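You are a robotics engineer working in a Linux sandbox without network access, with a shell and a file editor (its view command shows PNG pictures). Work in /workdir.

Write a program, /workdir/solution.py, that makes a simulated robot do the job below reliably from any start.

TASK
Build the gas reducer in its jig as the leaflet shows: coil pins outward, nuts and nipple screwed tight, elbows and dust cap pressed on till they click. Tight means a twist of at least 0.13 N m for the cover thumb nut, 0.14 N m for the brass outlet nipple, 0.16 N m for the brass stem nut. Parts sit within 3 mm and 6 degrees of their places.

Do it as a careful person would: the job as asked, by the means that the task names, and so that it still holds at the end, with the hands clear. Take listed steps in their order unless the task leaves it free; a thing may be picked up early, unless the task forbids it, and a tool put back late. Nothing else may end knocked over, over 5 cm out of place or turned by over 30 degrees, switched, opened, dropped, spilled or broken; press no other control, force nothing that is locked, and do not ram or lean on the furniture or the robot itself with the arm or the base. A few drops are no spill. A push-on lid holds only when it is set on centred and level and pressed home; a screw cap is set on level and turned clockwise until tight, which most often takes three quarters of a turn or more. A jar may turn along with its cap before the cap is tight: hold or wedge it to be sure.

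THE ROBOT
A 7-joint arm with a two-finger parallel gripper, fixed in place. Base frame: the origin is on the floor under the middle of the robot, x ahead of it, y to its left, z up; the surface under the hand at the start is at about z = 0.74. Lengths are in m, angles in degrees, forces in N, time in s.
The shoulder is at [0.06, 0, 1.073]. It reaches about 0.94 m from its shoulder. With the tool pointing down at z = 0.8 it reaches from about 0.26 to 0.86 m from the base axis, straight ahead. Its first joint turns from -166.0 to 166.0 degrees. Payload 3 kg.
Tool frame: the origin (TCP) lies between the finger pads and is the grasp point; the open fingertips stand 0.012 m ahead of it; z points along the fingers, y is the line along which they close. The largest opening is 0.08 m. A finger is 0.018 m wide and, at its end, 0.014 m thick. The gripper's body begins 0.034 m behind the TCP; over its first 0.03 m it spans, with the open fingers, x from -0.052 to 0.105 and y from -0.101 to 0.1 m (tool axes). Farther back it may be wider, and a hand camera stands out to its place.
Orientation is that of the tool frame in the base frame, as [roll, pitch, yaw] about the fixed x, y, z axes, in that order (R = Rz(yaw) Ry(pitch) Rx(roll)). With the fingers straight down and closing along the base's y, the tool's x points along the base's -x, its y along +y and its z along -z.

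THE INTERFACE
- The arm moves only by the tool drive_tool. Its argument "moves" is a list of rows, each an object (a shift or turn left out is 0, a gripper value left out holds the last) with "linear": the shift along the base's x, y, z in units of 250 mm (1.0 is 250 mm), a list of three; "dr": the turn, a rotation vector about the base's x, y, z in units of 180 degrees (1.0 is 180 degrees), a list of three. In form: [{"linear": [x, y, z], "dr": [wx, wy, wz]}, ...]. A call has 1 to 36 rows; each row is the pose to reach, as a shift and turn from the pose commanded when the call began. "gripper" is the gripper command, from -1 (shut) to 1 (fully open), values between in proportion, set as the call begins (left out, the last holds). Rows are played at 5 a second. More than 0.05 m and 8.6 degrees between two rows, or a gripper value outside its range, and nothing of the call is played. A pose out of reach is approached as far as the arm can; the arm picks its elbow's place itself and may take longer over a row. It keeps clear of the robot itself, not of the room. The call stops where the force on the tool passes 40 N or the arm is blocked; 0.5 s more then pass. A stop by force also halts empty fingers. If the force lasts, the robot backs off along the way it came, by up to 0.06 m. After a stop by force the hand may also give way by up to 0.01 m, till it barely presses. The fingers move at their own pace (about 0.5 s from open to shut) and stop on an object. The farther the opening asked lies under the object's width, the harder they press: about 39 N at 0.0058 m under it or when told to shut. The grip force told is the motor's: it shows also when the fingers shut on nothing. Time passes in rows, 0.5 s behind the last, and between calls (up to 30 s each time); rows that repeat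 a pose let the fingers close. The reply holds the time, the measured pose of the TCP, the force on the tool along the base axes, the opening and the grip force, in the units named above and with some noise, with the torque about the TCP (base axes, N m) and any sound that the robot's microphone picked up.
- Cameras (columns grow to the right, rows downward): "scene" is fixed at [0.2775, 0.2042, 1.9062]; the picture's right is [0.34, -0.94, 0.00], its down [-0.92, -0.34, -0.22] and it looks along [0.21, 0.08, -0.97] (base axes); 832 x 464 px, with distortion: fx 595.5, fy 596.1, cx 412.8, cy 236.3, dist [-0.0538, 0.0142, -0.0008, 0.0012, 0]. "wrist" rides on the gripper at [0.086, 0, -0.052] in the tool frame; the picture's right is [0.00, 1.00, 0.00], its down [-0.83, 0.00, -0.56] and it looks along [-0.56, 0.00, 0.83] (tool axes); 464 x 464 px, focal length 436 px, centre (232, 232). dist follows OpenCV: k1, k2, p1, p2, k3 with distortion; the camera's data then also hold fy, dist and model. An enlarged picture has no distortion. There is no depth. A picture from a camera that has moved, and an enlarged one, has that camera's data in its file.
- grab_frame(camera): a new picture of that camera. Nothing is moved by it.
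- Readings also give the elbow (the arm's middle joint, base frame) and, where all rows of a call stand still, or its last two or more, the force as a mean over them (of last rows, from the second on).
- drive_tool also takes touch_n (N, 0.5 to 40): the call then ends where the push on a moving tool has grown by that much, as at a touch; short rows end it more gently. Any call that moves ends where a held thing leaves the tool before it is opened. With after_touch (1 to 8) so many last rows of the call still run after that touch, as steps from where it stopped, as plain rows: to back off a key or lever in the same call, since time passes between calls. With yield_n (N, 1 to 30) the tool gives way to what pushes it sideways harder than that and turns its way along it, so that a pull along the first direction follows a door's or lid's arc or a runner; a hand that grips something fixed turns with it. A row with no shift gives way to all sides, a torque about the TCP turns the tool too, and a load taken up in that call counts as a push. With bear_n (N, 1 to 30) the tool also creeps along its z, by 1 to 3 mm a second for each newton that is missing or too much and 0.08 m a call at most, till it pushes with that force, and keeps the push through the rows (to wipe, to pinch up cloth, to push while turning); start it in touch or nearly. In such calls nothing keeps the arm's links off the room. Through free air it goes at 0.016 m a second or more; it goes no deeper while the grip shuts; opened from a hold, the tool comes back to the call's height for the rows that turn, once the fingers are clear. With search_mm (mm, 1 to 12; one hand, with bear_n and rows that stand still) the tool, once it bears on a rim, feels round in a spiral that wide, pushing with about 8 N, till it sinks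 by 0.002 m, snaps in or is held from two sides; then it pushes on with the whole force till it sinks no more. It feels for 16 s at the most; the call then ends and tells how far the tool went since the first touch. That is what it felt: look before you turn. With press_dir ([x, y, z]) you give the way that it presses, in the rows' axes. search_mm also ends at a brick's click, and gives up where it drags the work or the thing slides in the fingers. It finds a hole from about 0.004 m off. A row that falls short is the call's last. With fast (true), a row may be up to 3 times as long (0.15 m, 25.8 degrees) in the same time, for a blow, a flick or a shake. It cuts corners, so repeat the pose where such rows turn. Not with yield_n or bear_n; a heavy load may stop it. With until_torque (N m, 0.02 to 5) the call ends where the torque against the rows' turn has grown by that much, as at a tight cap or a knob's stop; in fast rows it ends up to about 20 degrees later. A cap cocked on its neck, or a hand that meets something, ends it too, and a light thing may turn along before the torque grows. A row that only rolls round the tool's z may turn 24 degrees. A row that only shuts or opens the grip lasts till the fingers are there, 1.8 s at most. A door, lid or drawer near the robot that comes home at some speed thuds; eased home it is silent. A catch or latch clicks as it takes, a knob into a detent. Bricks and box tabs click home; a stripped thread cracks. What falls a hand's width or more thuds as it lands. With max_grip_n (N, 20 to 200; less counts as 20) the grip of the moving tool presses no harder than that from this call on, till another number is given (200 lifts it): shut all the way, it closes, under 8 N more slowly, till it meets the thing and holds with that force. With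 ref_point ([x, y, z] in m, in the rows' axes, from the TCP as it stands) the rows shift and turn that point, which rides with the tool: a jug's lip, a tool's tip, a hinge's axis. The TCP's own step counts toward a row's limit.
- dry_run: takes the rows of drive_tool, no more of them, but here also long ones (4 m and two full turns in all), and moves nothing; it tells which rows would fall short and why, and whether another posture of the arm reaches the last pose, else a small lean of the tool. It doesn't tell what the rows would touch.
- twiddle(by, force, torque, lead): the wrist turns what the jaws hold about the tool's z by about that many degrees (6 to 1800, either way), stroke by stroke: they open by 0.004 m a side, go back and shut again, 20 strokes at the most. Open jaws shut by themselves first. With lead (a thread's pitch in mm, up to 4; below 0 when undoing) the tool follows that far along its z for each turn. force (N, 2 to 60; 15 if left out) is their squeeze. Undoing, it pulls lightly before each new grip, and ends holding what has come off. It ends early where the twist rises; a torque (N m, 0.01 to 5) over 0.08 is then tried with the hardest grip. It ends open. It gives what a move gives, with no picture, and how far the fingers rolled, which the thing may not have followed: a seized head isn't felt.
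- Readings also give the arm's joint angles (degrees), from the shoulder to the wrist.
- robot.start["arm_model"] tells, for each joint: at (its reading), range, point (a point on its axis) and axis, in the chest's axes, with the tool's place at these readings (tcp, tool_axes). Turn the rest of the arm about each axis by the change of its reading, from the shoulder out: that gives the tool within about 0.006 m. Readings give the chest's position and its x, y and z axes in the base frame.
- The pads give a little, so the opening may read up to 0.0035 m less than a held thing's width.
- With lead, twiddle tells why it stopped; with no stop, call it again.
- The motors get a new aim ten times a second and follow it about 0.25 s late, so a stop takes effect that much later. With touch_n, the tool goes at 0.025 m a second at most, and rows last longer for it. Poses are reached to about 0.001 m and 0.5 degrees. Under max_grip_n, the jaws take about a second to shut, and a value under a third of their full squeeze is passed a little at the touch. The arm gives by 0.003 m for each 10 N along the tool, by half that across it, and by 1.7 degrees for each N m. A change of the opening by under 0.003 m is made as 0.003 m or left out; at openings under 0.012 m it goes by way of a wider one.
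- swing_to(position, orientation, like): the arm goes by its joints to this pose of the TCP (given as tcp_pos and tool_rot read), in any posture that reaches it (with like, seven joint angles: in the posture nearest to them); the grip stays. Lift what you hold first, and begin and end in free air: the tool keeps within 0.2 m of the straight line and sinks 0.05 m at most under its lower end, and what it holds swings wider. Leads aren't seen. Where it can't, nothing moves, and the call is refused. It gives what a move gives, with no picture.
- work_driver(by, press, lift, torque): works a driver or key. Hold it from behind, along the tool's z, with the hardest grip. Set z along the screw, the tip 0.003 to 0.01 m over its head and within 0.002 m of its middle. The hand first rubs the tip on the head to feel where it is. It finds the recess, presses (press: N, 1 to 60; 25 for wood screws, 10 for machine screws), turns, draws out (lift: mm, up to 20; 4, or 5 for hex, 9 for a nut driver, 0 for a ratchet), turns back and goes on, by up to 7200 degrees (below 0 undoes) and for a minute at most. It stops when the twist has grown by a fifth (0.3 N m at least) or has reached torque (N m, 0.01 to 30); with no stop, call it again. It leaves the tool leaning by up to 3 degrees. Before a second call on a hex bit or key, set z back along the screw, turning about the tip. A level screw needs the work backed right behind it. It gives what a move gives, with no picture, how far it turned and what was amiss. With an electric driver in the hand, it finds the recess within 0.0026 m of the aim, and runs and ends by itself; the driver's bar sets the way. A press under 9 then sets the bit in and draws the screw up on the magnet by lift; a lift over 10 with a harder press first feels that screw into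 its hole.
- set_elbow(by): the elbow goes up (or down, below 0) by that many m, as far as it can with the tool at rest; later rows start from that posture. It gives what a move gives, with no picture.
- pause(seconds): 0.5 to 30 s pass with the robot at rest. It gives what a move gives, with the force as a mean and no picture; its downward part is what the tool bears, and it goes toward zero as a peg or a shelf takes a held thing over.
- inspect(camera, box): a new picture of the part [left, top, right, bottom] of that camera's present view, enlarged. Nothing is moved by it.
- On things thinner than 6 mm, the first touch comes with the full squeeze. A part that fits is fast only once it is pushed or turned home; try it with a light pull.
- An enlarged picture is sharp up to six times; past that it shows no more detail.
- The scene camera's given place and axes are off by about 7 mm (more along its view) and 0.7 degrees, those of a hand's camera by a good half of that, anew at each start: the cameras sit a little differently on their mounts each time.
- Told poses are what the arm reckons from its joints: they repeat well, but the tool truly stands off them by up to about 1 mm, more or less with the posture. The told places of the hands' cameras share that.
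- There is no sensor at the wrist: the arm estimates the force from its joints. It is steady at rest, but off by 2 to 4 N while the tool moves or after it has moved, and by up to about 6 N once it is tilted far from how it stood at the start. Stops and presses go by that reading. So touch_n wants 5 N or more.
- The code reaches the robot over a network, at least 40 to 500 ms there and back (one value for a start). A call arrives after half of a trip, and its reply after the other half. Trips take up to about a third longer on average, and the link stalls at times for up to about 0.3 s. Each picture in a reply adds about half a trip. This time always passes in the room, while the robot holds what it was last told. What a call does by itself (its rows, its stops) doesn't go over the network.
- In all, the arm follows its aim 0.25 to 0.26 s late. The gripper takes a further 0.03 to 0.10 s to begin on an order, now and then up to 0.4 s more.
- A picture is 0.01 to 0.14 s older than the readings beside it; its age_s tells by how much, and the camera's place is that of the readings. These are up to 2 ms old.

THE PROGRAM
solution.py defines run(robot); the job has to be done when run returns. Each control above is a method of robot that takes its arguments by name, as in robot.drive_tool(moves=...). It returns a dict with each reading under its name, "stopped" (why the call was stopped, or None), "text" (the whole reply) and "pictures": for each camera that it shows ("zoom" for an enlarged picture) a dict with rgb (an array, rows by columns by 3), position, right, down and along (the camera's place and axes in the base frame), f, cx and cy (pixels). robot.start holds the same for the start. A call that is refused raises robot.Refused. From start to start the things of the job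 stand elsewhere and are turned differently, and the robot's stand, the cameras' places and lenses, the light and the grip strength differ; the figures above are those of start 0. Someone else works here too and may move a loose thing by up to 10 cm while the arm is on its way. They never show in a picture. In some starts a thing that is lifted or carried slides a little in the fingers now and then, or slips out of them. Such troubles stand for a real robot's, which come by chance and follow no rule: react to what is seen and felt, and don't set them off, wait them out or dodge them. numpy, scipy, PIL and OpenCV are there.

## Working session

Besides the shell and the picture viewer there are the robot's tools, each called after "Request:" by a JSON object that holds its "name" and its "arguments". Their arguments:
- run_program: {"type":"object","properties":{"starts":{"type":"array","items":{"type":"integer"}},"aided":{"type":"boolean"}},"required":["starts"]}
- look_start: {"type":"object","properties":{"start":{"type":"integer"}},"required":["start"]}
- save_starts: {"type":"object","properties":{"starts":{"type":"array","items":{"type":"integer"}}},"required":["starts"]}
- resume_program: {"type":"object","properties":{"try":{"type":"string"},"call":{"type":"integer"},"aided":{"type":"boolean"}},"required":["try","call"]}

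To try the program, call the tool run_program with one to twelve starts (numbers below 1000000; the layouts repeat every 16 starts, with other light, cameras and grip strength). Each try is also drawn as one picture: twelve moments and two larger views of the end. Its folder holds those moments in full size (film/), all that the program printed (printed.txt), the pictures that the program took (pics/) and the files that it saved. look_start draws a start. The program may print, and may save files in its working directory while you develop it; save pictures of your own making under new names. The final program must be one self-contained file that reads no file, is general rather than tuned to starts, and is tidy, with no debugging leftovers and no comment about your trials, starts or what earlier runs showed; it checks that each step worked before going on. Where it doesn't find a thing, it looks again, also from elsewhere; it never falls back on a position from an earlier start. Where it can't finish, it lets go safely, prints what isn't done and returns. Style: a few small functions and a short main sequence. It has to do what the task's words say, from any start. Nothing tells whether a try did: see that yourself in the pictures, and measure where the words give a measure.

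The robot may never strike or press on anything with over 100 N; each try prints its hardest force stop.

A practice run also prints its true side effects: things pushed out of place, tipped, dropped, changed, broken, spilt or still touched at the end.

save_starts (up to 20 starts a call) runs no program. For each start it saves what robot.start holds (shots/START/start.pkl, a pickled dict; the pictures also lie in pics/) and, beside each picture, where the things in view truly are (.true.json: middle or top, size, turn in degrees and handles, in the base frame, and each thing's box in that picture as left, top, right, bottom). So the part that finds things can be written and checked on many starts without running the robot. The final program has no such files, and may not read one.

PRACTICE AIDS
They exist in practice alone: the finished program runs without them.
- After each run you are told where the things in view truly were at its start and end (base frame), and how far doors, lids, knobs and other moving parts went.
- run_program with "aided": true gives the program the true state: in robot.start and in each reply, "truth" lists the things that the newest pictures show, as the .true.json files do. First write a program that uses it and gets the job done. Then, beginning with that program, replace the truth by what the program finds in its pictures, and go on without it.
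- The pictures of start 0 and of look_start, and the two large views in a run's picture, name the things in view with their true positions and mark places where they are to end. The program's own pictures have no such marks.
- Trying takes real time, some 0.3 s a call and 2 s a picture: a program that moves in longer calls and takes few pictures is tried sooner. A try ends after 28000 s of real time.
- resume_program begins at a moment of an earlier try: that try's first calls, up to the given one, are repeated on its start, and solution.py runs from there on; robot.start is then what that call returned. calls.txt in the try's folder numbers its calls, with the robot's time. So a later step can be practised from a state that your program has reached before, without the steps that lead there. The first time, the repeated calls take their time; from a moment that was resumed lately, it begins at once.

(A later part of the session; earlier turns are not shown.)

View /tmp/s.png

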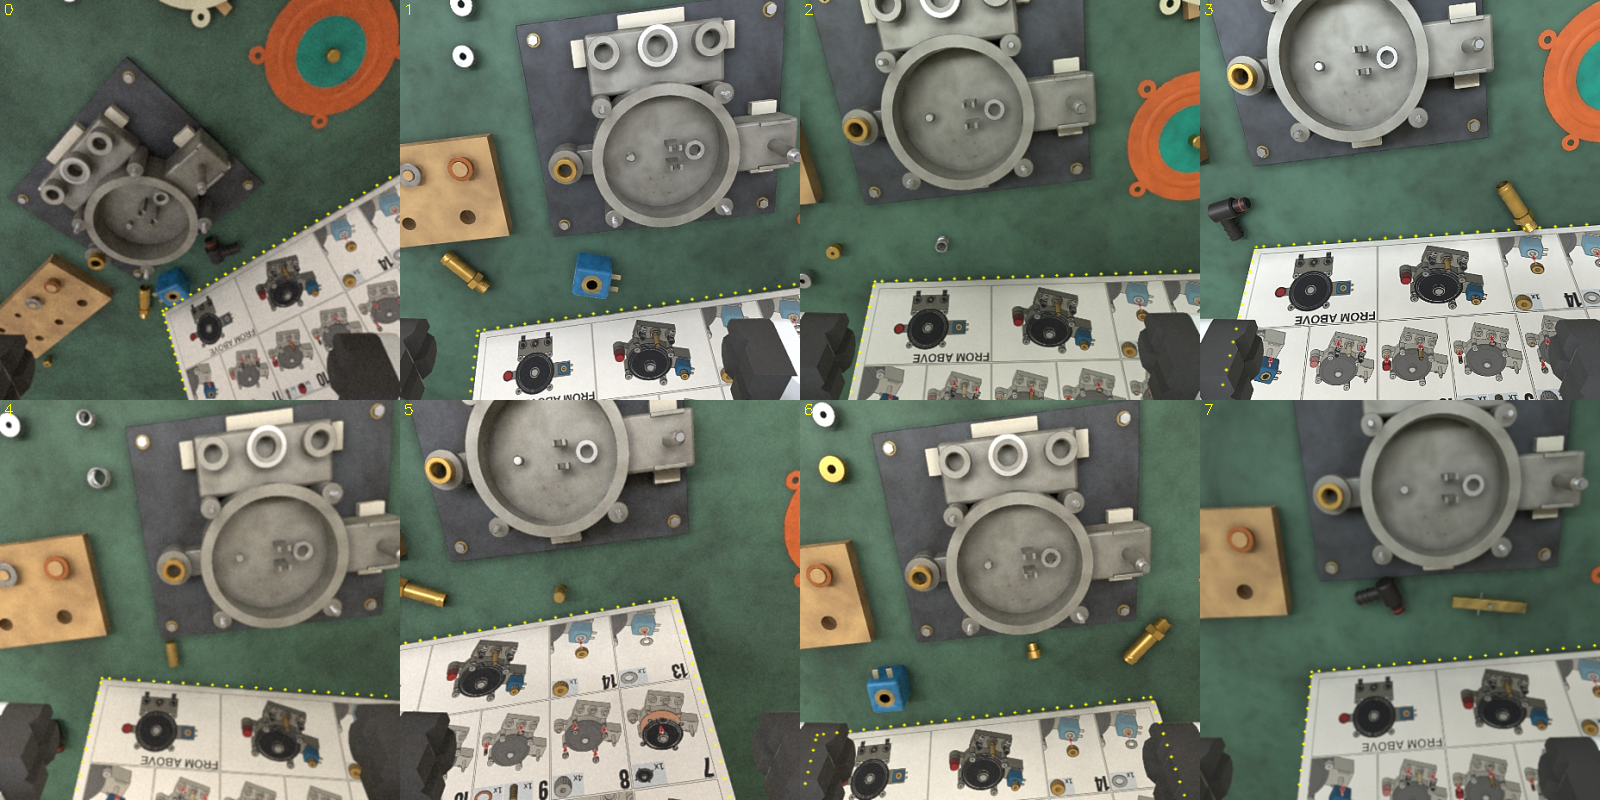

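```bash
cd /workdir && ls && ls dev runs | head -100 && wc -l src/*.py && cat dev/hooks.py dev/cfg.py dev/exp22.py dev/exp21.py
```

```text
dev
pics
runs
shots
solution.py
src
start0
dev:
base0.py
brief.py
build.sh
cfg.py
dbg1.py
drops.py
exp18.py
exp19.py
exp20.py
exp20a.py
exp21.py
exp22.py
fit2.py
fit3.py
fitjig.py
fitjig2.py
fitparts.py
hand.py
hooks.py
jig.pkl
leaf.py
lib.py
meas.py
names.py
old_work.py
plan.py
rec.py
rests.py
rough.py
sheet.py
sub.py
sw.py
t1.py
t1a.py
t1b.py
t2.py
t3.py
t4.py
tools.py
tri.py
truth.py
tumbs.py
tumbtest.py
var.py
var2.py
var3.py

runs:
002_start0
003_start0
004_start0
005_start0
006_start3
007_start3
008_start0
009_start0
010_start0
011_start0
012_start2
012_start5
012_start6
012_start7
013_start0
014_start0
014_start1
014_start10
014_start11
014_start2
014_start3
014_start4
014_start5
014_start6
014_start7
014_start8
014_start9
015_start5
016_start0
016_start1
016_start3
016_start5
017_start0
017_start1
017_start7
018_start10
018_start11
018_start12
018_start13
018_start14
018_start15
018_start2
018_start4
018_start6
018_start8
018_start9
019_start0
019_start1
019_start12
019_start13
019_start15
   82 src/a_geometry.py
  167 src/b_solids.py
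  140 src/c_parts.py
  196 src/d_fitting.py
  142 src/e_arm.py
  128 src/f_bench.py
  426 src/g_seeing.py
  359 src/h_work.py
 1640 total


# ======== dev hooks
import pickle, time
np.set_printoptions(precision=2, suppress=True, linewidth=200)
_n=[0]; PICS=[]; LOUD=[True]
def _overlay(view,shape,pose,im,col):
    seen=inv(view.pose)@pose
    p,t=view.visible(shape,seen)
    if len(p):
      for u in view.pixels(apply(seen,p)): cv2.circle(im,tuple(np.round(u*8).astype(int)),8,col,-1,cv2.LINE_AA,3)
def _shot(view,shape,pose,others,text):
    _n[0]+=1
    im=np.clip(view.rgb[...,::-1]*1.3,0,255).astype(np.uint8)
    if shape is not None: _overlay(view,shape+others.plain().at(inv(pose)),pose,im,(0,255,255))
    cv2.putText(im,text,(3,456),0,.6,(255,255,255),2); cv2.imwrite(f'm{_n[0]:03d}.jpg',im); return f'm{_n[0]}'
_measure=measure
def measure(view,shape,pose,frame,spread,others=Shape()):
    out,m=_measure(view,shape,pose,frame,spread,others)
    LAST.append((view,(out@inv(pose)@frame-frame)[:3,3],round(m,2))); del LAST[:-9]
    if LOUD[0]:
        D=inv(frame)@out@inv(pose)@frame
        print('  ',_shot(view,shape,out,others,f'{m:.2f}'),'d',D[:3,3],turn_of(D),'match',round(m,2))
    return out,m
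_recognise=Bench.recognise; RECS=[]
def _rec(self,centre,radius):
    LOUD[0]=False; t0=time.process_time(); before=list(self.things)
    t=_recognise(self,centre,radius); LOUD[0]=True
    v=View(PICS[-1],self.arm.correction)
    RECS.append(dict(pic=PICS[-1],centre=centre,radius=radius,things=[(x.part.name,x.pose) for x in before],pose=self.arm.pose,gap=self.arm.gap,green=self.green,top=np.packbits(self.bare),got=t and (t.part.name,t.pose,t.match)))
    m=_shot(v,t and t.part.shape,t and t.pose,Shape(),f'{t.part.name} {t.match:.2f}' if t else 'none')
    print(' rec',m,np.round(centre[:2]),round(radius),t and (t.part.name,round(t.match,2),'tilt',round(angle(t.pose[:3,2],(0,0,1)))),round(time.process_time()-t0,1))
    return t
Bench.recognise=_rec
_fit=fit
def fit(sights,spread,*a):
    x,m=_fit(sights,spread,*a)
    if len(spread)==12: print('calib',x,m); pickle.dump([s[0].picture for s in sights],open('calib.pkl','wb'))
    return x,m
class Spy:
    def __init__(s,r): s.r=r; s.start=r.start; s.Refused=r.Refused; s.n=0; s.t=0
    def __getattr__(s,name):
        def call(**k):
            r=getattr(s.r,name)(**k); s.n+=1; s.last=r
            if name in('inspect','grab_frame'): PICS[:]=PICS[-60:]+list(r['pictures'].values())
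            elif name=='dry_run':
                if 'every row is in reach' not in r['text']: print('    dry',r['text'][:300].replace('\n',' | '))
            else:
                s.t=r['time']
                extra=[l for l in r['text'].split('\n') if l.split(':')[0] not in('time','tcp_pos','tool_rot','contact_force','wrist_torque','finger_gap','gripper_force','joint angles','elbow',"joints allow a turn about the tool's z of",'chest position','chest axes','mean force')]
                extra=list(dict.fromkeys(extra)); o={a:(round(float(b),2) if isinstance(b,float) else b) for a,b in k.items() if a!='moves'}
                extra=[e for e in extra if not e.startswith('stops so far')]
                if extra or (o and (list(o)!=['gripper'] or o['gripper']==-1)) or VERBOSE: print(f'    #{s.n}',name[:5],o,'t',r['time'],np.array(r['tcp_pos'])*1000,'F',r['contact_force'],'gap',round(r['finger_gap']*1000,1),r['gripper_force'],'j',np.round(r['joint angles']).astype(int),' | '.join(e.replace('the force on the tool changed by as much as was asked; the commanded pose now lies on the row\'s line, as far along as the tool got','TOUCH')[:260] for e in extra))
            return r
        return call
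VERBOSE=False
def state(b):
    return dict(fix={n:b.fixtures.get(s) for n,s in (('JIG',JIG),('RACK',RACK),('LEAFLET',LEAFLET),('GASKET_REST',GASKET_REST))},things=[(t.part.name,t.pose,t.match,t.fitted) for t in b.things],corr=b.arm.correction,mount=b.arm.mount,level=b.level,green=b.green,bare=b.bare,clutter=b.clutter,pose=b.arm.pose,joints=b.arm.joints)
def quiet(f):
    def run(robot):
        import sys,io,traceback
        out=sys.stdout; log=open('log.txt','w',buffering=1); sys.stdout=log; t0=time.time(); robot=Spy(robot)
        try: f(robot)
        except Exception: traceback.print_exc(file=log); print(traceback.format_exc()[-300:],file=out)
        finally: print('END real',round(time.time()-t0),'cpu',round(time.process_time()),'robot',robot.t); sys.stdout=out; log.close()
    return run
_plan=plan
def plan(bench,thing,goal,lean):
    t0=time.process_time(); way,final=_plan(bench,thing,goal,lean)
    print('== plan',thing.part.name,final,'t',bench.arm.robot.t,'#',bench.arm.robot.n,'at',thing.middle().round(),'tilt',round(angle(thing.pose[:3,2],(0,0,1))),*(('tool',leaning(way.tool).round(),'->',way.target[:3,3].round(),leaning(way.end()).round(),'w',way.width,'e %.1f cpu %.1f'%(way.effort,time.process_time()-t0)) if way else ('NO WAY',)))
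    pickle.dump(dict(state=state(bench)),open(f'state{bench.arm.robot.n}.pkl','wb')) if SAVE else 0
    return way,final
SAVE=True
_rough=rough_grasp
def rough_grasp(bench,thing):
    way=_rough(bench,thing); print('== rough',leaning(way.tool).round(),'w %.0f e %.1f'%(way.width,way.effort)); return way
_lower=lower
def lower(bench,thing,target,*a):
    ok=_lower(bench,thing,target,*a); print('  lowered',ok,'off',(thing.pose-target)[:3,3].round(1),'z',round(thing.pose[2,3]-bench.level,1)); return ok
_inspect=Bench.inspect; LAST=[]
def _ins(self,thing):
    LOUD[0]=False; LAST.clear(); seen=_inspect(self,thing); LOUD[0]=True
    v=LAST[-1][0]; A=self.arm.pose; L=thing.part.like(seen.pose,thing.pose)
    m=_shot(v,thing.part.shape,seen.pose,self.hiding(thing).around(thing.middle(),200),f'{seen.match:.2f}')
    print('  ',m,'hand' if thing.held is not None else 'check','d',((seen.middle()-thing.middle())@A[:3,:3]).round(1),(turn_of(L@inv(thing.pose))@A[:3,:3]).round(1),'drift',(LAST[0][1]@A[:3,:3]).round(1),'matches',np.array([x[2] for x in LAST]))
    return seen
Bench.inspect=_ins
_settle=settle
def settle(view,thing,reach,others):
    loud=LOUD[0]; LOUD[0]=False; seen=_settle(view,thing,reach,others); LOUD[0]=loud
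    if loud: print('  ',_shot(view,thing.part.shape,seen.pose,others,f'{seen.match:.2f}'),'look d',(seen.middle()-thing.middle()).round(1),'match %.2f'%seen.match)
    return seen
_survey=Bench.survey
def _sv(b):
    keep=[]; _c=b.chart
    def chart(v): keep.append(v.picture); return _c(v)
    b.chart=chart
    try: _survey(b)
    finally: pickle.dump(dict(state=state(b),recs=RECS,views=keep),open('survey.pkl','wb')); b.chart=_c
    print('survey',b.arm.robot.t,'missing',[p.name for p in PARTS if len(b.loose(p))<sum(s.part is p for s in STEPS)],'extra',[(p.name,[round(t.match,2) for t in b.loose(p)]) for p in PARTS if len(b.loose(p))>sum(s.part is p for s in STEPS)],'weak',[(t.part.name,round(t.match,2)) for t in b.things if t.match<.35])
Bench.survey=_sv
run=quiet(run)
_tumbled=tumbled
def tumbled(view,part,ground):
    LOUD[0]=False; t0=time.process_time(); t=_tumbled(view,part,ground); LOUD[0]=True
    print('  ',_shot(view,part.shape,t.pose,Shape(),f'{part.name} {t.match:.2f}'),'tumbled',ground.round(),'->',t.middle().round(),'tilt',round(angle(t.pose[:3,2],(0,0,1))),'match %.2f cpu %.1f'%(t.match,time.process_time()-t0))
    pickle.dump(dict(pic=view.picture,corr=view.correction,part=part.name,ground=ground,got=(t.pose,t.match)),open(f'tumb{_n[0]}.pkl','wb'))
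    return t
_changes=changes
def changes(view,before,region,size):
    out=list(_changes(view,before,region,size)); _n[0]+=1
    im=np.hstack([view.rgb[...,::-1],before.rgb[...,::-1]]).copy()
    for p in out: cv2.circle(im,p,int(size),(0,255,255),1)
    cv2.imwrite(f'm{_n[0]:03d}.jpg',im); print(f'   m{_n[0]} changes',out)
    pickle.dump(dict(pic=view.picture,before=before.picture,corr=view.correction,region=region,size=size),open(f'chg{_n[0]}.pkl','wb'))
    return out
_second=Bench.second_look
def _sl(self,thing,first):
    t=_second(self,thing,first); v=View(PICS[-1],self.arm.correction)
    print('  ',_shot(v,t.part.shape,t.pose,Shape(),f'{t.match:.2f}'),'second look',t.middle().round(),'tilt',round(angle(t.pose[:3,2],(0,0,1))),'match %.2f'%t.match); return t
Bench.second_look=_sl
SEED=5; TORQUE=(24,30,22); EARLY=(32,35,39,42,45); LIMIT=1300
import os,re
def number():
    m=re.search(r'start(\d+)',os.getcwd()); return int(m.group(1)) if m else -1
DROPS=[0]; RNG=np.random.default_rng(number()+SEED); SKIP=[False]
_bring=bring
def bring(bench,thing,way,slack):
    if DROPS[0]<=0 or thing.pose[2,2]<0.9 and RNG.random()<.6: return _bring(bench,thing,way,slack)
    DROPS[0]-=1; arm=bench.arm
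    relief, body = bench.relief(thing), thing.part.points
    poses=arm.path(route(arm,raised(way.end(),8-relief.clearance(way.target,body)),relief,apply(thing.held,body)),25)
    z0=arm.pose[2,3]; k=int(RNG.integers(2,max(3,len(poses)-1)))
    arm.drive(poses[:k])
    if arm.pose[2,3]-z0>45 and thing.part.radius<50:
        y,p,r=leaning(arm.aim); arm.go(shift(*arm.aim[:3,3])@downward(y,p+RNG.uniform(-25,25),r+RNG.uniform(-12,12)))
    print('DROP',thing.part.name,'at',arm.pose[:3,3].round(),'in jig',apply(inv(bench.fixtures[JIG]),arm.pose[:3,3]).round())
    arm.grip(80)
    raise Trouble('injected slip')
_install=install
def install(bench,thing,step,way):
    if step.twist and SKIP[0] and DROPS[0]<=0:
        set_aside(bench,thing); thing.pose=bench.arm.pose@thing.held; let_go(bench,thing); return True
    return _install(bench,thing,step,way)
def probe(arm,name):
    R=arm.robot; arm.grip(0); out=[]; a0=leaning(arm.pose)[0]
    for k,d in enumerate([0,0]+[1]*10+[2]*8+[0]):
        c=shift(*arm.aim[:3,3]); arm.drive([c@turn(z=-d)@inv(c)@arm.aim]*3)
        out.append('%.1f:%.2f'%(wrap(a0-leaning(arm.pose)[0]),R.last['wrist_torque'][2]))
    g=R.last['gripper_force']; arm.grip(arm.gap+9); arm.drive([arm.aim]*3)
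    print('PROBE',name,'grip',g,' '.join(out),'open',R.last['wrist_torque'][2])
def torque_test(bench):
    global screw_tight
    _screw=screw_tight
    def screw_tight(arm,step):
        try: _screw(arm,step)
        except Trouble as t: print('SCREW',t)
        print('TEXT',arm.robot.last['text'][-500:].replace('\n',' | '))
        probe(arm,step.part.name)
        for f in (60,15):
            arm.read(arm.robot.twiddle(by=200,force=f,torque=step.twist,lead=step.pitch))
    return [(STEPS[i],0) for i in (17,18,19,12,14)]
def run(robot):
    n=number(); bench=Bench(Arm(robot)); bench.survey()
    if n in TORQUE: todo=torque_test(bench)
    else:
        SKIP[0]=True
        todo=[(s,2 if s.twist else 1) for s in STEPS[:8]] if n in EARLY else [(s,2 if s.part in (CAP,COIL,STEM_NUT) else 1) for s in STEPS[11:16]+STEPS[17:]]
    for step,drops in todo:
        DROPS[0]=drops
        if robot.t>LIMIT: break
        try: fit_part(bench,step); print('DONE',step.part.name,robot.t)
        except Trouble as t:
            print('FAILED',step.part.name,t)
            bench.arm.go(raised(bench.arm.aim,80),gap=80)
    bench.arm.go(raised(bench.arm.aim,80),gap=80)
run=quiet(run)
def run(robot):
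    bench=Bench(Arm(robot)); bench.survey()
    for step in STEPS:
        try: fit_part(bench,step); print('DONE',step.part.name,robot.t)
        except Trouble as t:
            print('FAILED',step.part.name,t)
            bench.arm.go(raised(bench.arm.aim,80),gap=80)
    bench.arm.go(raised(bench.arm.aim,80),gap=80)
run=quiet(run)
```

```bash
cd /workdir && cat src/h_work.py
```

```text
# ---------------------------------------------------------------- handling parts

@dataclass
class Step:
    """A part and its place in the jig. The fingers bring it to `stop` over that place, or to `slack` at the least.

    Then it is pressed with a force, or screwed down to a twist; `flats` is where the tool grips its hexagon.
    """
    part: Part
    place: np.ndarray
    stop: float = 0.0
    slack: float = 2.5
    press: float = 0.0
    twist: float = 0.0
    pitch: float = 1.0
    flats: float = 0.0


def free_spots(bench, relief, count=2):
    """Places in easy reach that have the most room around them."""
    free = grown(bench.top(), -5) & (relief.heights[::CELL, ::CELL] < bench.level + 1)
    distance = norm(np.moveaxis(np.indices(CHART), 0, -1) * CELL - 1200 - SHOULDER[:2], axis=2)
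    room = np.minimum(CELL * cv2.distanceTransform(np.uint8(free), cv2.DIST_L2, 3), 130) - np.maximum(abs(distance - 540) - 110, 0)
    for _ in range(count):
        cell = np.unravel_index((room - abs(distance - 540) / 20).argmax(), CHART)
        cv2.circle(room, cell[::-1], 25, -999, -1)
        yield shift(*chart_point(cell)[:2], bench.level)


def plan(bench, thing, goal, lean):
    """The next carry for a thing, or None, and whether it ends at the goal rather than at a place to take it from anew."""
    part, relief, rack = thing.part, bench.relief(thing), bench.fixtures[RACK]

    def turned(places, rests):
        return [pose for place in places for yaw in range(0, 360, 15) for rest in rests
                if relief.clearance(pose := place @ turn(z=yaw) @ rest, part.points) > -13]

    def in_reach(way):
        return bench.arm.reaches([way.tool, way.end()])

    def via(places, count, targets, lean):
        """The easiest pair of carries, to one of these places and on to one of the targets, among the first so many."""
        pairs = [(way, next(carries(Thing(part, way.target), targets, relief, lean), None))
                 for way in itertools.islice(carries(thing, places, relief, 56), count)]
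        pairs = sorted((pair for pair in pairs if pair[1]), key=lambda pair: pair[0].effort + pair[1].effort)
        return next((pair for pair in pairs[:8] if in_reach(pair[0])), (None, None))

    if way := next(filter(in_reach, itertools.islice(carries(thing, part.variants(goal), relief, lean), 8)), None):
        return way, True
    spots, upright = list(free_spots(bench, relief)), thing.pose[2, 2] > 0.9
    stands = turned([rack @ hole for hole in part.holes], [np.eye(4)])
    if upright and part is not ELBOW or not part.holes:
        stands = turned(spots if upright else spots + [rack @ flat for flat in RACK_FLATS], part.rests[:1])
    way, _ = via(stands, 8, part.variants(goal), lean)
    if not way or way.effort > 16:
        sides = turned(spots, [rest for rest in part.rests if abs(rest[2, 2]) < 0.9])
        detour, after = via([side for side in sides if norm(side - thing.pose) > 5], 48, stands, 56)
        easiest = next(carries(thing, stands, relief, 56)).effort if way else np.inf
        way = detour if detour and after.effort + 2 < easiest else way
    return way, False


def squeezed(tool, points, reach=11.0, tip=14.0):
    """Those of these points, in the tool's axes, that lie between the pads or within such reach of their middle."""
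    points = apply(inv(tool), points)
    return points[(abs(points[:, 0]) < reach) & (abs(points[:, 1]) < 55) & (points[:, 2] < tip)]


def rough_grasp(bench, thing):
    """Any grasp that holds a thing, however it lies: good enough to bring it to a better place."""
    points, relief, ways = apply(thing.pose, thing.part.shape.skin(1.2 + thing.part.radius // 50)), bench.relief(), []
    for anchor, yaw, (pitch, roll, aside) in zip(DICE.choice(points, 9000), DICE.uniform(0, 360, 9000), DICE.normal(size=(9000, 3))):
        tool = shift(*anchor) @ downward(yaw, 25 * pitch, 4 * roll ** 3) @ shift(4 * aside, 0, -3)
        across = np.append(squeezed(tool, points)[:, 1], 0)
        if (width := np.ptp(across)) > 70 or (effort := strain(tool)) > 20:
            continue
        tool = tool @ shift(y=across.min() + width / 2)
        tool = lifted(tool, hand_points(opening(width)), relief, 1 if thing.part.height > 3 else -0.7)
        inner = squeezed(tool, points, 7, 11)
        if len(inner) and (held := np.ptp(inner[:, 1])) > 5 and (slant := np.ptp(squeezed(tool, points)[:, 1]) - held) < 3:
            depth = max(inner[side * inner[:, 1] > (side * inner[:, 1]).max() - 0.7, 2].min() for side in (-1, 1))
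            doubt = slant + max(depth - 4, 0) / 2 + norm(tool[:2, 3] - points.mean(0)[:2]) / 10 + width / 25 + abs(roll) ** 3 / 2
            if doubt < 11:
                ways.append(Carry(effort + doubt + abs(pitch), tool, inv(tool) @ thing.pose, width, None))
    return next((way for way in sorted(ways)[:12] if bench.arm.reaches([way.tool])), None)


def slide_out(bench, thing):
    """Sets the shut fingertips on a thing that they cannot get round, and draws it into the open."""
    def crowding(step):
        around = thing.middle() + step + np.vstack([ring(radius, 0, 24) for radius in (10, 18, 26, 34, 42)])
        return np.clip(relief.heights[relief.cells(around)] - points[:, 2].min(), 0, 30).mean()

    arm, points, hand, relief, ways = bench.arm, thing.points(), hand_points(0), bench.relief(thing), []
    here, top = relief.plus(points), points[points[:, 2] > points[:, 2].max() - 1]
    blocked = min(relief.clearance(np.eye(4), points[::5]), 0) - 3
    steps = [step for length in (12, 25, 40) for step in ring(length, 0, 16)
             if all(relief.clearance(shift(*k * step), points[::5]) > blocked for k in (0.25, 0.5, 0.75, 1))]
    for step in sorted(steps, key=crowding)[:4]:
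        for anchor, (yaw, pitch, x, y) in zip(DICE.choice(top, 800), DICE.uniform(-1, 1, (800, 4))):
            tool = lifted(shift(*anchor) @ downward(180 * yaw, 35 * pitch) @ shift(6 * x, 11 * y, -8), hand, here, 0)
            spare = min(relief.clearance(shift(*k * step) @ tool, hand) for k in (0, 0.3, 0.6, 1))
            if spare > 1 and here.clearance(tool, fingers(0).skin(3)) < 0.2 and strain(tool) < 20:
                ways.append((crowding(step) + strain(tool) + 3 * norm([pitch, x, y]) - min(spare, 4), tool, step))
    if not ways:
        raise Trouble(f'the hand cannot get at the {thing.part.name}')
    _, tool, step = min(ways, key=lambda way: way[0])
    bench.look_from(raised(tool, 40))
    arm.go(raised(tool, 10), gap=0)
    arm.feel(raised(tool, -4))
    arm.drive(arm.path([shift(*step) @ arm.aim], 2), bear_n=5, press_dir=[0, 0, -1])
    arm.go(raised(arm.aim, 40))


def hover(bench, tool, part):
    """Brings the open hand to where the camera sees the part that the tool would hold at this pose."""
    bench.look_from(tool @ shift(z=-30 - part.radius))


def pick(bench, thing, way):
    """Looks closely at a thing and takes it, unless it lies otherwise than was planned for."""
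    arm, part, before = bench.arm, thing.part, thing.pose
    hover(bench, way.tool, part)
    seen = settle(arm.view(thing.middle(), part.radius + 10), thing, 6, bench.hiding(thing).around(thing.middle(), 200))
    if seen.match < min(0.25, 0.45 * thing.match):
        raise Trouble(f'the {part.name} is not where it was')
    thing.pose = seen.pose
    moved = part.like(thing.pose, before) @ inv(before)
    if norm(turn_of(moved)) > 15:
        return False
    tool = moved @ way.tool
    arm.go(raised(tool, max(part.height, 20)), gap=opening(way.width), rest=0)
    if arm.feel(tool) > 3.5:
        raise Trouble(f'the fingers met something on the way to the {part.name}')
    thing.held = inv(arm.pose) @ thing.pose
    arm.grip(0)
    if not arm.holding or way.target is not None and not -5 < arm.gap - way.width < 2:
        raise Trouble(f'the fingers missed the {part.name}')
    return True


def lower(bench, thing, target, slack):
    """Lines the held thing up over its target and lowers it; returns whether it came to within `slack` of that."""
    arm, part = bench.arm, thing.part
    thing.pose = arm.pose @ thing.held
    seen = bench.inspect(thing)
    if seen.match < 0.22:
        raise Trouble(f'the {part.name} does not lie in the fingers as it should')
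    thing.held = inv(arm.pose) @ seen.pose
    tool = part.like(target, seen.pose) @ inv(thing.held)
    arm.go(raised(tool, (arm.pose - tool)[2, 3] - 3))
    arm.feel(raised(tool, -0.5))
    if (arm.pose - tool)[2, 3] > slack:
        arm.drive([arm.aim] * 3, bear_n=8, search_mm=3, press_dir=[0, 0, -1])
    thing.pose = arm.pose @ thing.held
    return (arm.pose - tool)[2, 3] < slack


def bring(bench, thing, way, slack):
    """Carries the held thing to its target."""
    relief, body = bench.relief(thing), np.vstack([thing.part.points * (k, k, 1) for k in (1, 0.6, 0.1)])
    above = 8 - relief.clearance(way.target, body)
    bench.arm.go(*route(bench.arm, raised(way.end(), above), relief, apply(thing.held, body)))
    for _ in range(3):
        if lower(bench, thing, way.target, slack):
            return
        bench.arm.go(raised(bench.arm.aim, above - (thing.pose - way.target)[2, 3]))
    raise Trouble(f'the {thing.part.name} does not go in')


def let_go(bench, thing):
    """Opens the fingers and lifts them clear of the thing; leaning ones may be under some of it and open wider."""
    arm, gap = bench.arm, bench.arm.gap + 9
    if arm.holding and thing.held is not None and thing.part.radius < 40 and arm.pose[2, 2] > -0.85:
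        gap = max(gap, 2 * abs(apply(thing.held, thing.part.points)[:, 1]).max() + 4)
    thing.held = None
    arm.grip(min(gap, 80) if arm.holding else max(arm.gap, 20))
    arm.go(raised(arm.aim, thing.part.height + 12), rest=0)


def seated(bench, thing, step, tool):
    """Looks from up to three sides whether a thing stands at its pose; if it is seen elsewhere, that is noted."""
    part, centre = thing.part, shift(*thing.middle())
    sides = sorted((centre @ downward(leaning(tool)[0] + a) for a in (60, -60, 120, -120, 180)), key=strain)
    for side in [tool] + sides[:2]:
        hover(bench, side, part)
        seen = bench.inspect(thing)
        off = inv(thing.pose) @ part.like(seen.pose, thing.pose)
        turned = angle(off[:3, 2], UP) if step.twist else norm(turn_of(off))
        if seen.match > 0.25 and norm(apply(off, part.middle) - part.middle) < 2.7 and turned < 5:
            return True
    if seen.match < 0.3:
        raise Trouble(f'the {part.name} did not stay where it was put')
    thing.pose = seen.pose
    return False


def set_aside(bench, thing):
    """Puts the held thing down on a free place, as near to one of its rests as the hand can bring it."""
    def cost(tool):
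        tilt = angle((tool @ thing.held)[:3, 2], UP)
        fall = apply(tool, load)[:, 2].min() - bench.level
        return strain(tool) + fall / 2 + tilt / 30 + min(abs(tilt - angle(rest[:3, 2], UP)) for rest in thing.part.rests) / 4

    arm, relief = bench.arm, bench.relief(thing)
    load, middle = apply(thing.held, thing.part.shape.skin(2.2)), apply(thing.held, thing.part.middle)
    tools = [spot @ downward(*way) @ shift(*-middle) for spot in free_spots(bench, relief)
             for way in itertools.product(range(0, 360, 30), PITCHES, (0, -12, 12, -25, 25))]
    tool = min((raised(tool, -relief.clearance(tool, np.vstack([load, hand_points(opening(arm.gap))]))) for tool in tools), key=cost)
    arm.go(*route(arm, raised(tool, 25), relief, load))
    arm.feel(raised(tool, -1))


def free_hand(bench, thing):
    """Puts the thing down if it is in the fingers and lifts them clear; returns where it left them."""
    arm = bench.arm
    if arm.holding and thing.held is not None and not thing.fitted:
        with contextlib.suppress(Trouble):
            arm.relax()
            set_aside(bench, thing)
    place = thing.middle() if thing.held is None else apply(arm.pose @ thing.held, thing.part.middle)
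    with contextlib.suppress(Trouble):
        let_go(bench, thing)
    arm.relax()
    return place


def start_over(bench, thing):
    """Frees the hand, forgets where the thing was and looks for it there."""
    count, places = len(bench.loose(thing.part)), [free_hand(bench, thing), thing.middle()]
    bench.things.remove(thing)
    bench.search(thing.part, count, places)


def press_home(arm, step, clicks):
    """Presses the held part down till a click has been heard."""
    for force in (step.press, 30, 30):
        arm.drive([arm.aim] * 12, bear_n=force)
        if arm.clicks > clicks:
            return
    raise Trouble(f'the {step.part.name} does not click home')


def spin_down(arm, step):
    """Spins the part down its thread; returns whether its twist was felt at the wrist."""
    for force in (15, 15, 15, 60):
        arm.read(arm.robot.twiddle(by=1800, force=force, torque=step.twist, lead=step.pitch))
        if 'torque asked for' in arm.stopped:
            return True
    return False


def tighten(bench, step):
    """A last slow stroke with the hardest grip, on the flats if the part has any, till it holds or the pads slide."""
    arm, jig = bench.arm, bench.fixtures[JIG]
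    tool = min((shift(*arm.aim[:3, 3]) @ downward(heading(jig[:3, 0]) + a) for a in (90, -90)), key=strain)
    arm.go(tool, gap=max(arm.gap, 28))
    if step.flats:
        arm.feel(raised(tool, (jig @ step.place)[2, 3] + step.flats - tool[2, 3]))
    arm.grip(0)
    arm.drive([arm.aim @ turn(z=a) for a in np.arange(1.5, 25, 1.5)], until_torque=0.35)


def install(bench, thing, step, way):
    """Puts the held thing into its place, makes it fast and looks whether it sits there; returns whether it does."""
    arm, clicks, fast = bench.arm, bench.arm.clicks, bool(step.press or step.twist)
    bring(bench, thing, way, step.slack - step.stop)
    tool, seen = arm.aim, inv(thing.held)
    if fast and angle(seen[:3, 2], -UP) > 6 or step.twist and norm(seen[:2, 3]) > 2.5:
        raise Trouble(f'the {thing.part.name} has slid in the fingers')
    if step.press:
        press_home(arm, step, clicks)
    thing.fitted = fast
    if step.twist:
        if not spin_down(arm, step):
            print(f'The fingers slide on the {thing.part.name} before its twist is felt; it is as tight as they can make it.')
        tighten(bench, step)
    let_go(bench, thing)
    thing.pose = thing.part.like(bench.fixtures[JIG] @ step.place, thing.pose)
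    arm.relax()
    portrait = bench.track(thing)
    if seated(bench, thing, step, tool):
        thing.fitted, bench.portraits[JIG] = True, portrait
    elif fast:
        raise Trouble(f'the {thing.part.name} is fast, but does not sit as it should')
    return thing.fitted


def advance(bench, thing, step, rough):
    """Carries a thing once, into its place or to where it can be taken better; returns whether it is fitted."""
    part, goal = thing.part, raised(bench.fixtures[JIG] @ step.place, step.stop)
    if part.holes and thing.pose[2, 2] < 0.9:
        bench.check_rack()
    way, final = (None, False) if rough else plan(bench, thing, goal, 3 if step.press or step.twist else 25)
    if not (way := way or rough_grasp(bench, thing)):
        slide_out(bench, thing)
    elif not pick(bench, thing, way):
        return False
    if final:
        return install(bench, thing, step, way)
    if not way or way.target is None:
        start_over(bench, thing)
    else:
        bring(bench, thing, way, 3)
        let_go(bench, thing)
        thing.pose = part.like(way.target, thing.pose)
        bench.arm.relax()
    return False


def fit_part(bench, step):
    """Finds the step's part and works on it till it is seen in its place."""
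    part, thing, troubles = step.part, None, 0
    for _ in range(14):
        if thing not in bench.things:
            if not (things := bench.search(part)):
                raise Trouble(f'no {part.name} is to be found')
            thing = sorted(things, key=lambda thing: -thing.match)[troubles // 2 % len(things)]
        try:
            if advance(bench, thing, step, troubles == 3):
                return
            troubles += troubles == 3
        except Trouble as trouble:
            if thing.fitted:
                raise
            print(f'Trying again, since {trouble}.')
            troubles += 1
            start_over(bench, thing)
            bench.track()
    raise Trouble(f'the {part.name} cannot be fitted')


STEPS = [Step(NARROW_SPRING, shift(30, 0, 24)), Step(SEAT, shift(-32, 0, 24.8)), Step(LEVER, shift(z=42)),
         Step(GASKET, shift(z=56), 5.7, 10), Step(DIAPHRAGM, shift(z=57.5)), Step(WIDE_SPRING, shift(z=60.2)),
         Step(COVER, shift(z=59), slack=3.5), *(Step(THUMB_NUT, shift(x, y, 63), 4, 8.5, twist=0.2) for x, y in STUDS),
         Step(STRAINER, shift(94, 0, 32), 3, 12), Step(COPPER_WASHER, shift(0, -98, 46), 2, 6),
         Step(CAP, shift(94, 0, 42.2), slack=4, press=25), Step(NIPPLE, shift(0, -98, 35.2) @ turn(z=6), 4, 11, twist=0.21, pitch=1.5, flats=29.5),
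         *(Step(ELBOW, shift(x, -98, 32) @ turn(z=-90), 2, 8, press=25) for x in (-46, 46)),
         Step(COIL, shift(-102, 0, 46)), Step(STEEL_WASHER, shift(-102, 0, 85), 2, 6),
         Step(STEM_NUT, shift(-102, 0, 86.8), 4, 9, twist=0.24)]


def run(robot):
    bench, steps = Bench(Arm(robot)), list(STEPS)
    try:
        bench.survey()
        while steps:
            fit_part(bench, steps[0])
            steps.pop(0)
        print('The gas reducer is built.')
    except (Trouble, robot.Refused) as trouble:
        print(f'Stopped, since {trouble}. Not fitted: {", ".join(step.part.name for step in steps)}.')
    with contextlib.suppress(Trouble, robot.Refused):
        for thing in bench.things:
            if thing.held is not None:
                free_hand(bench, thing)
        bench.arm.go(raised(bench.arm.aim, 80), gap=80)
```

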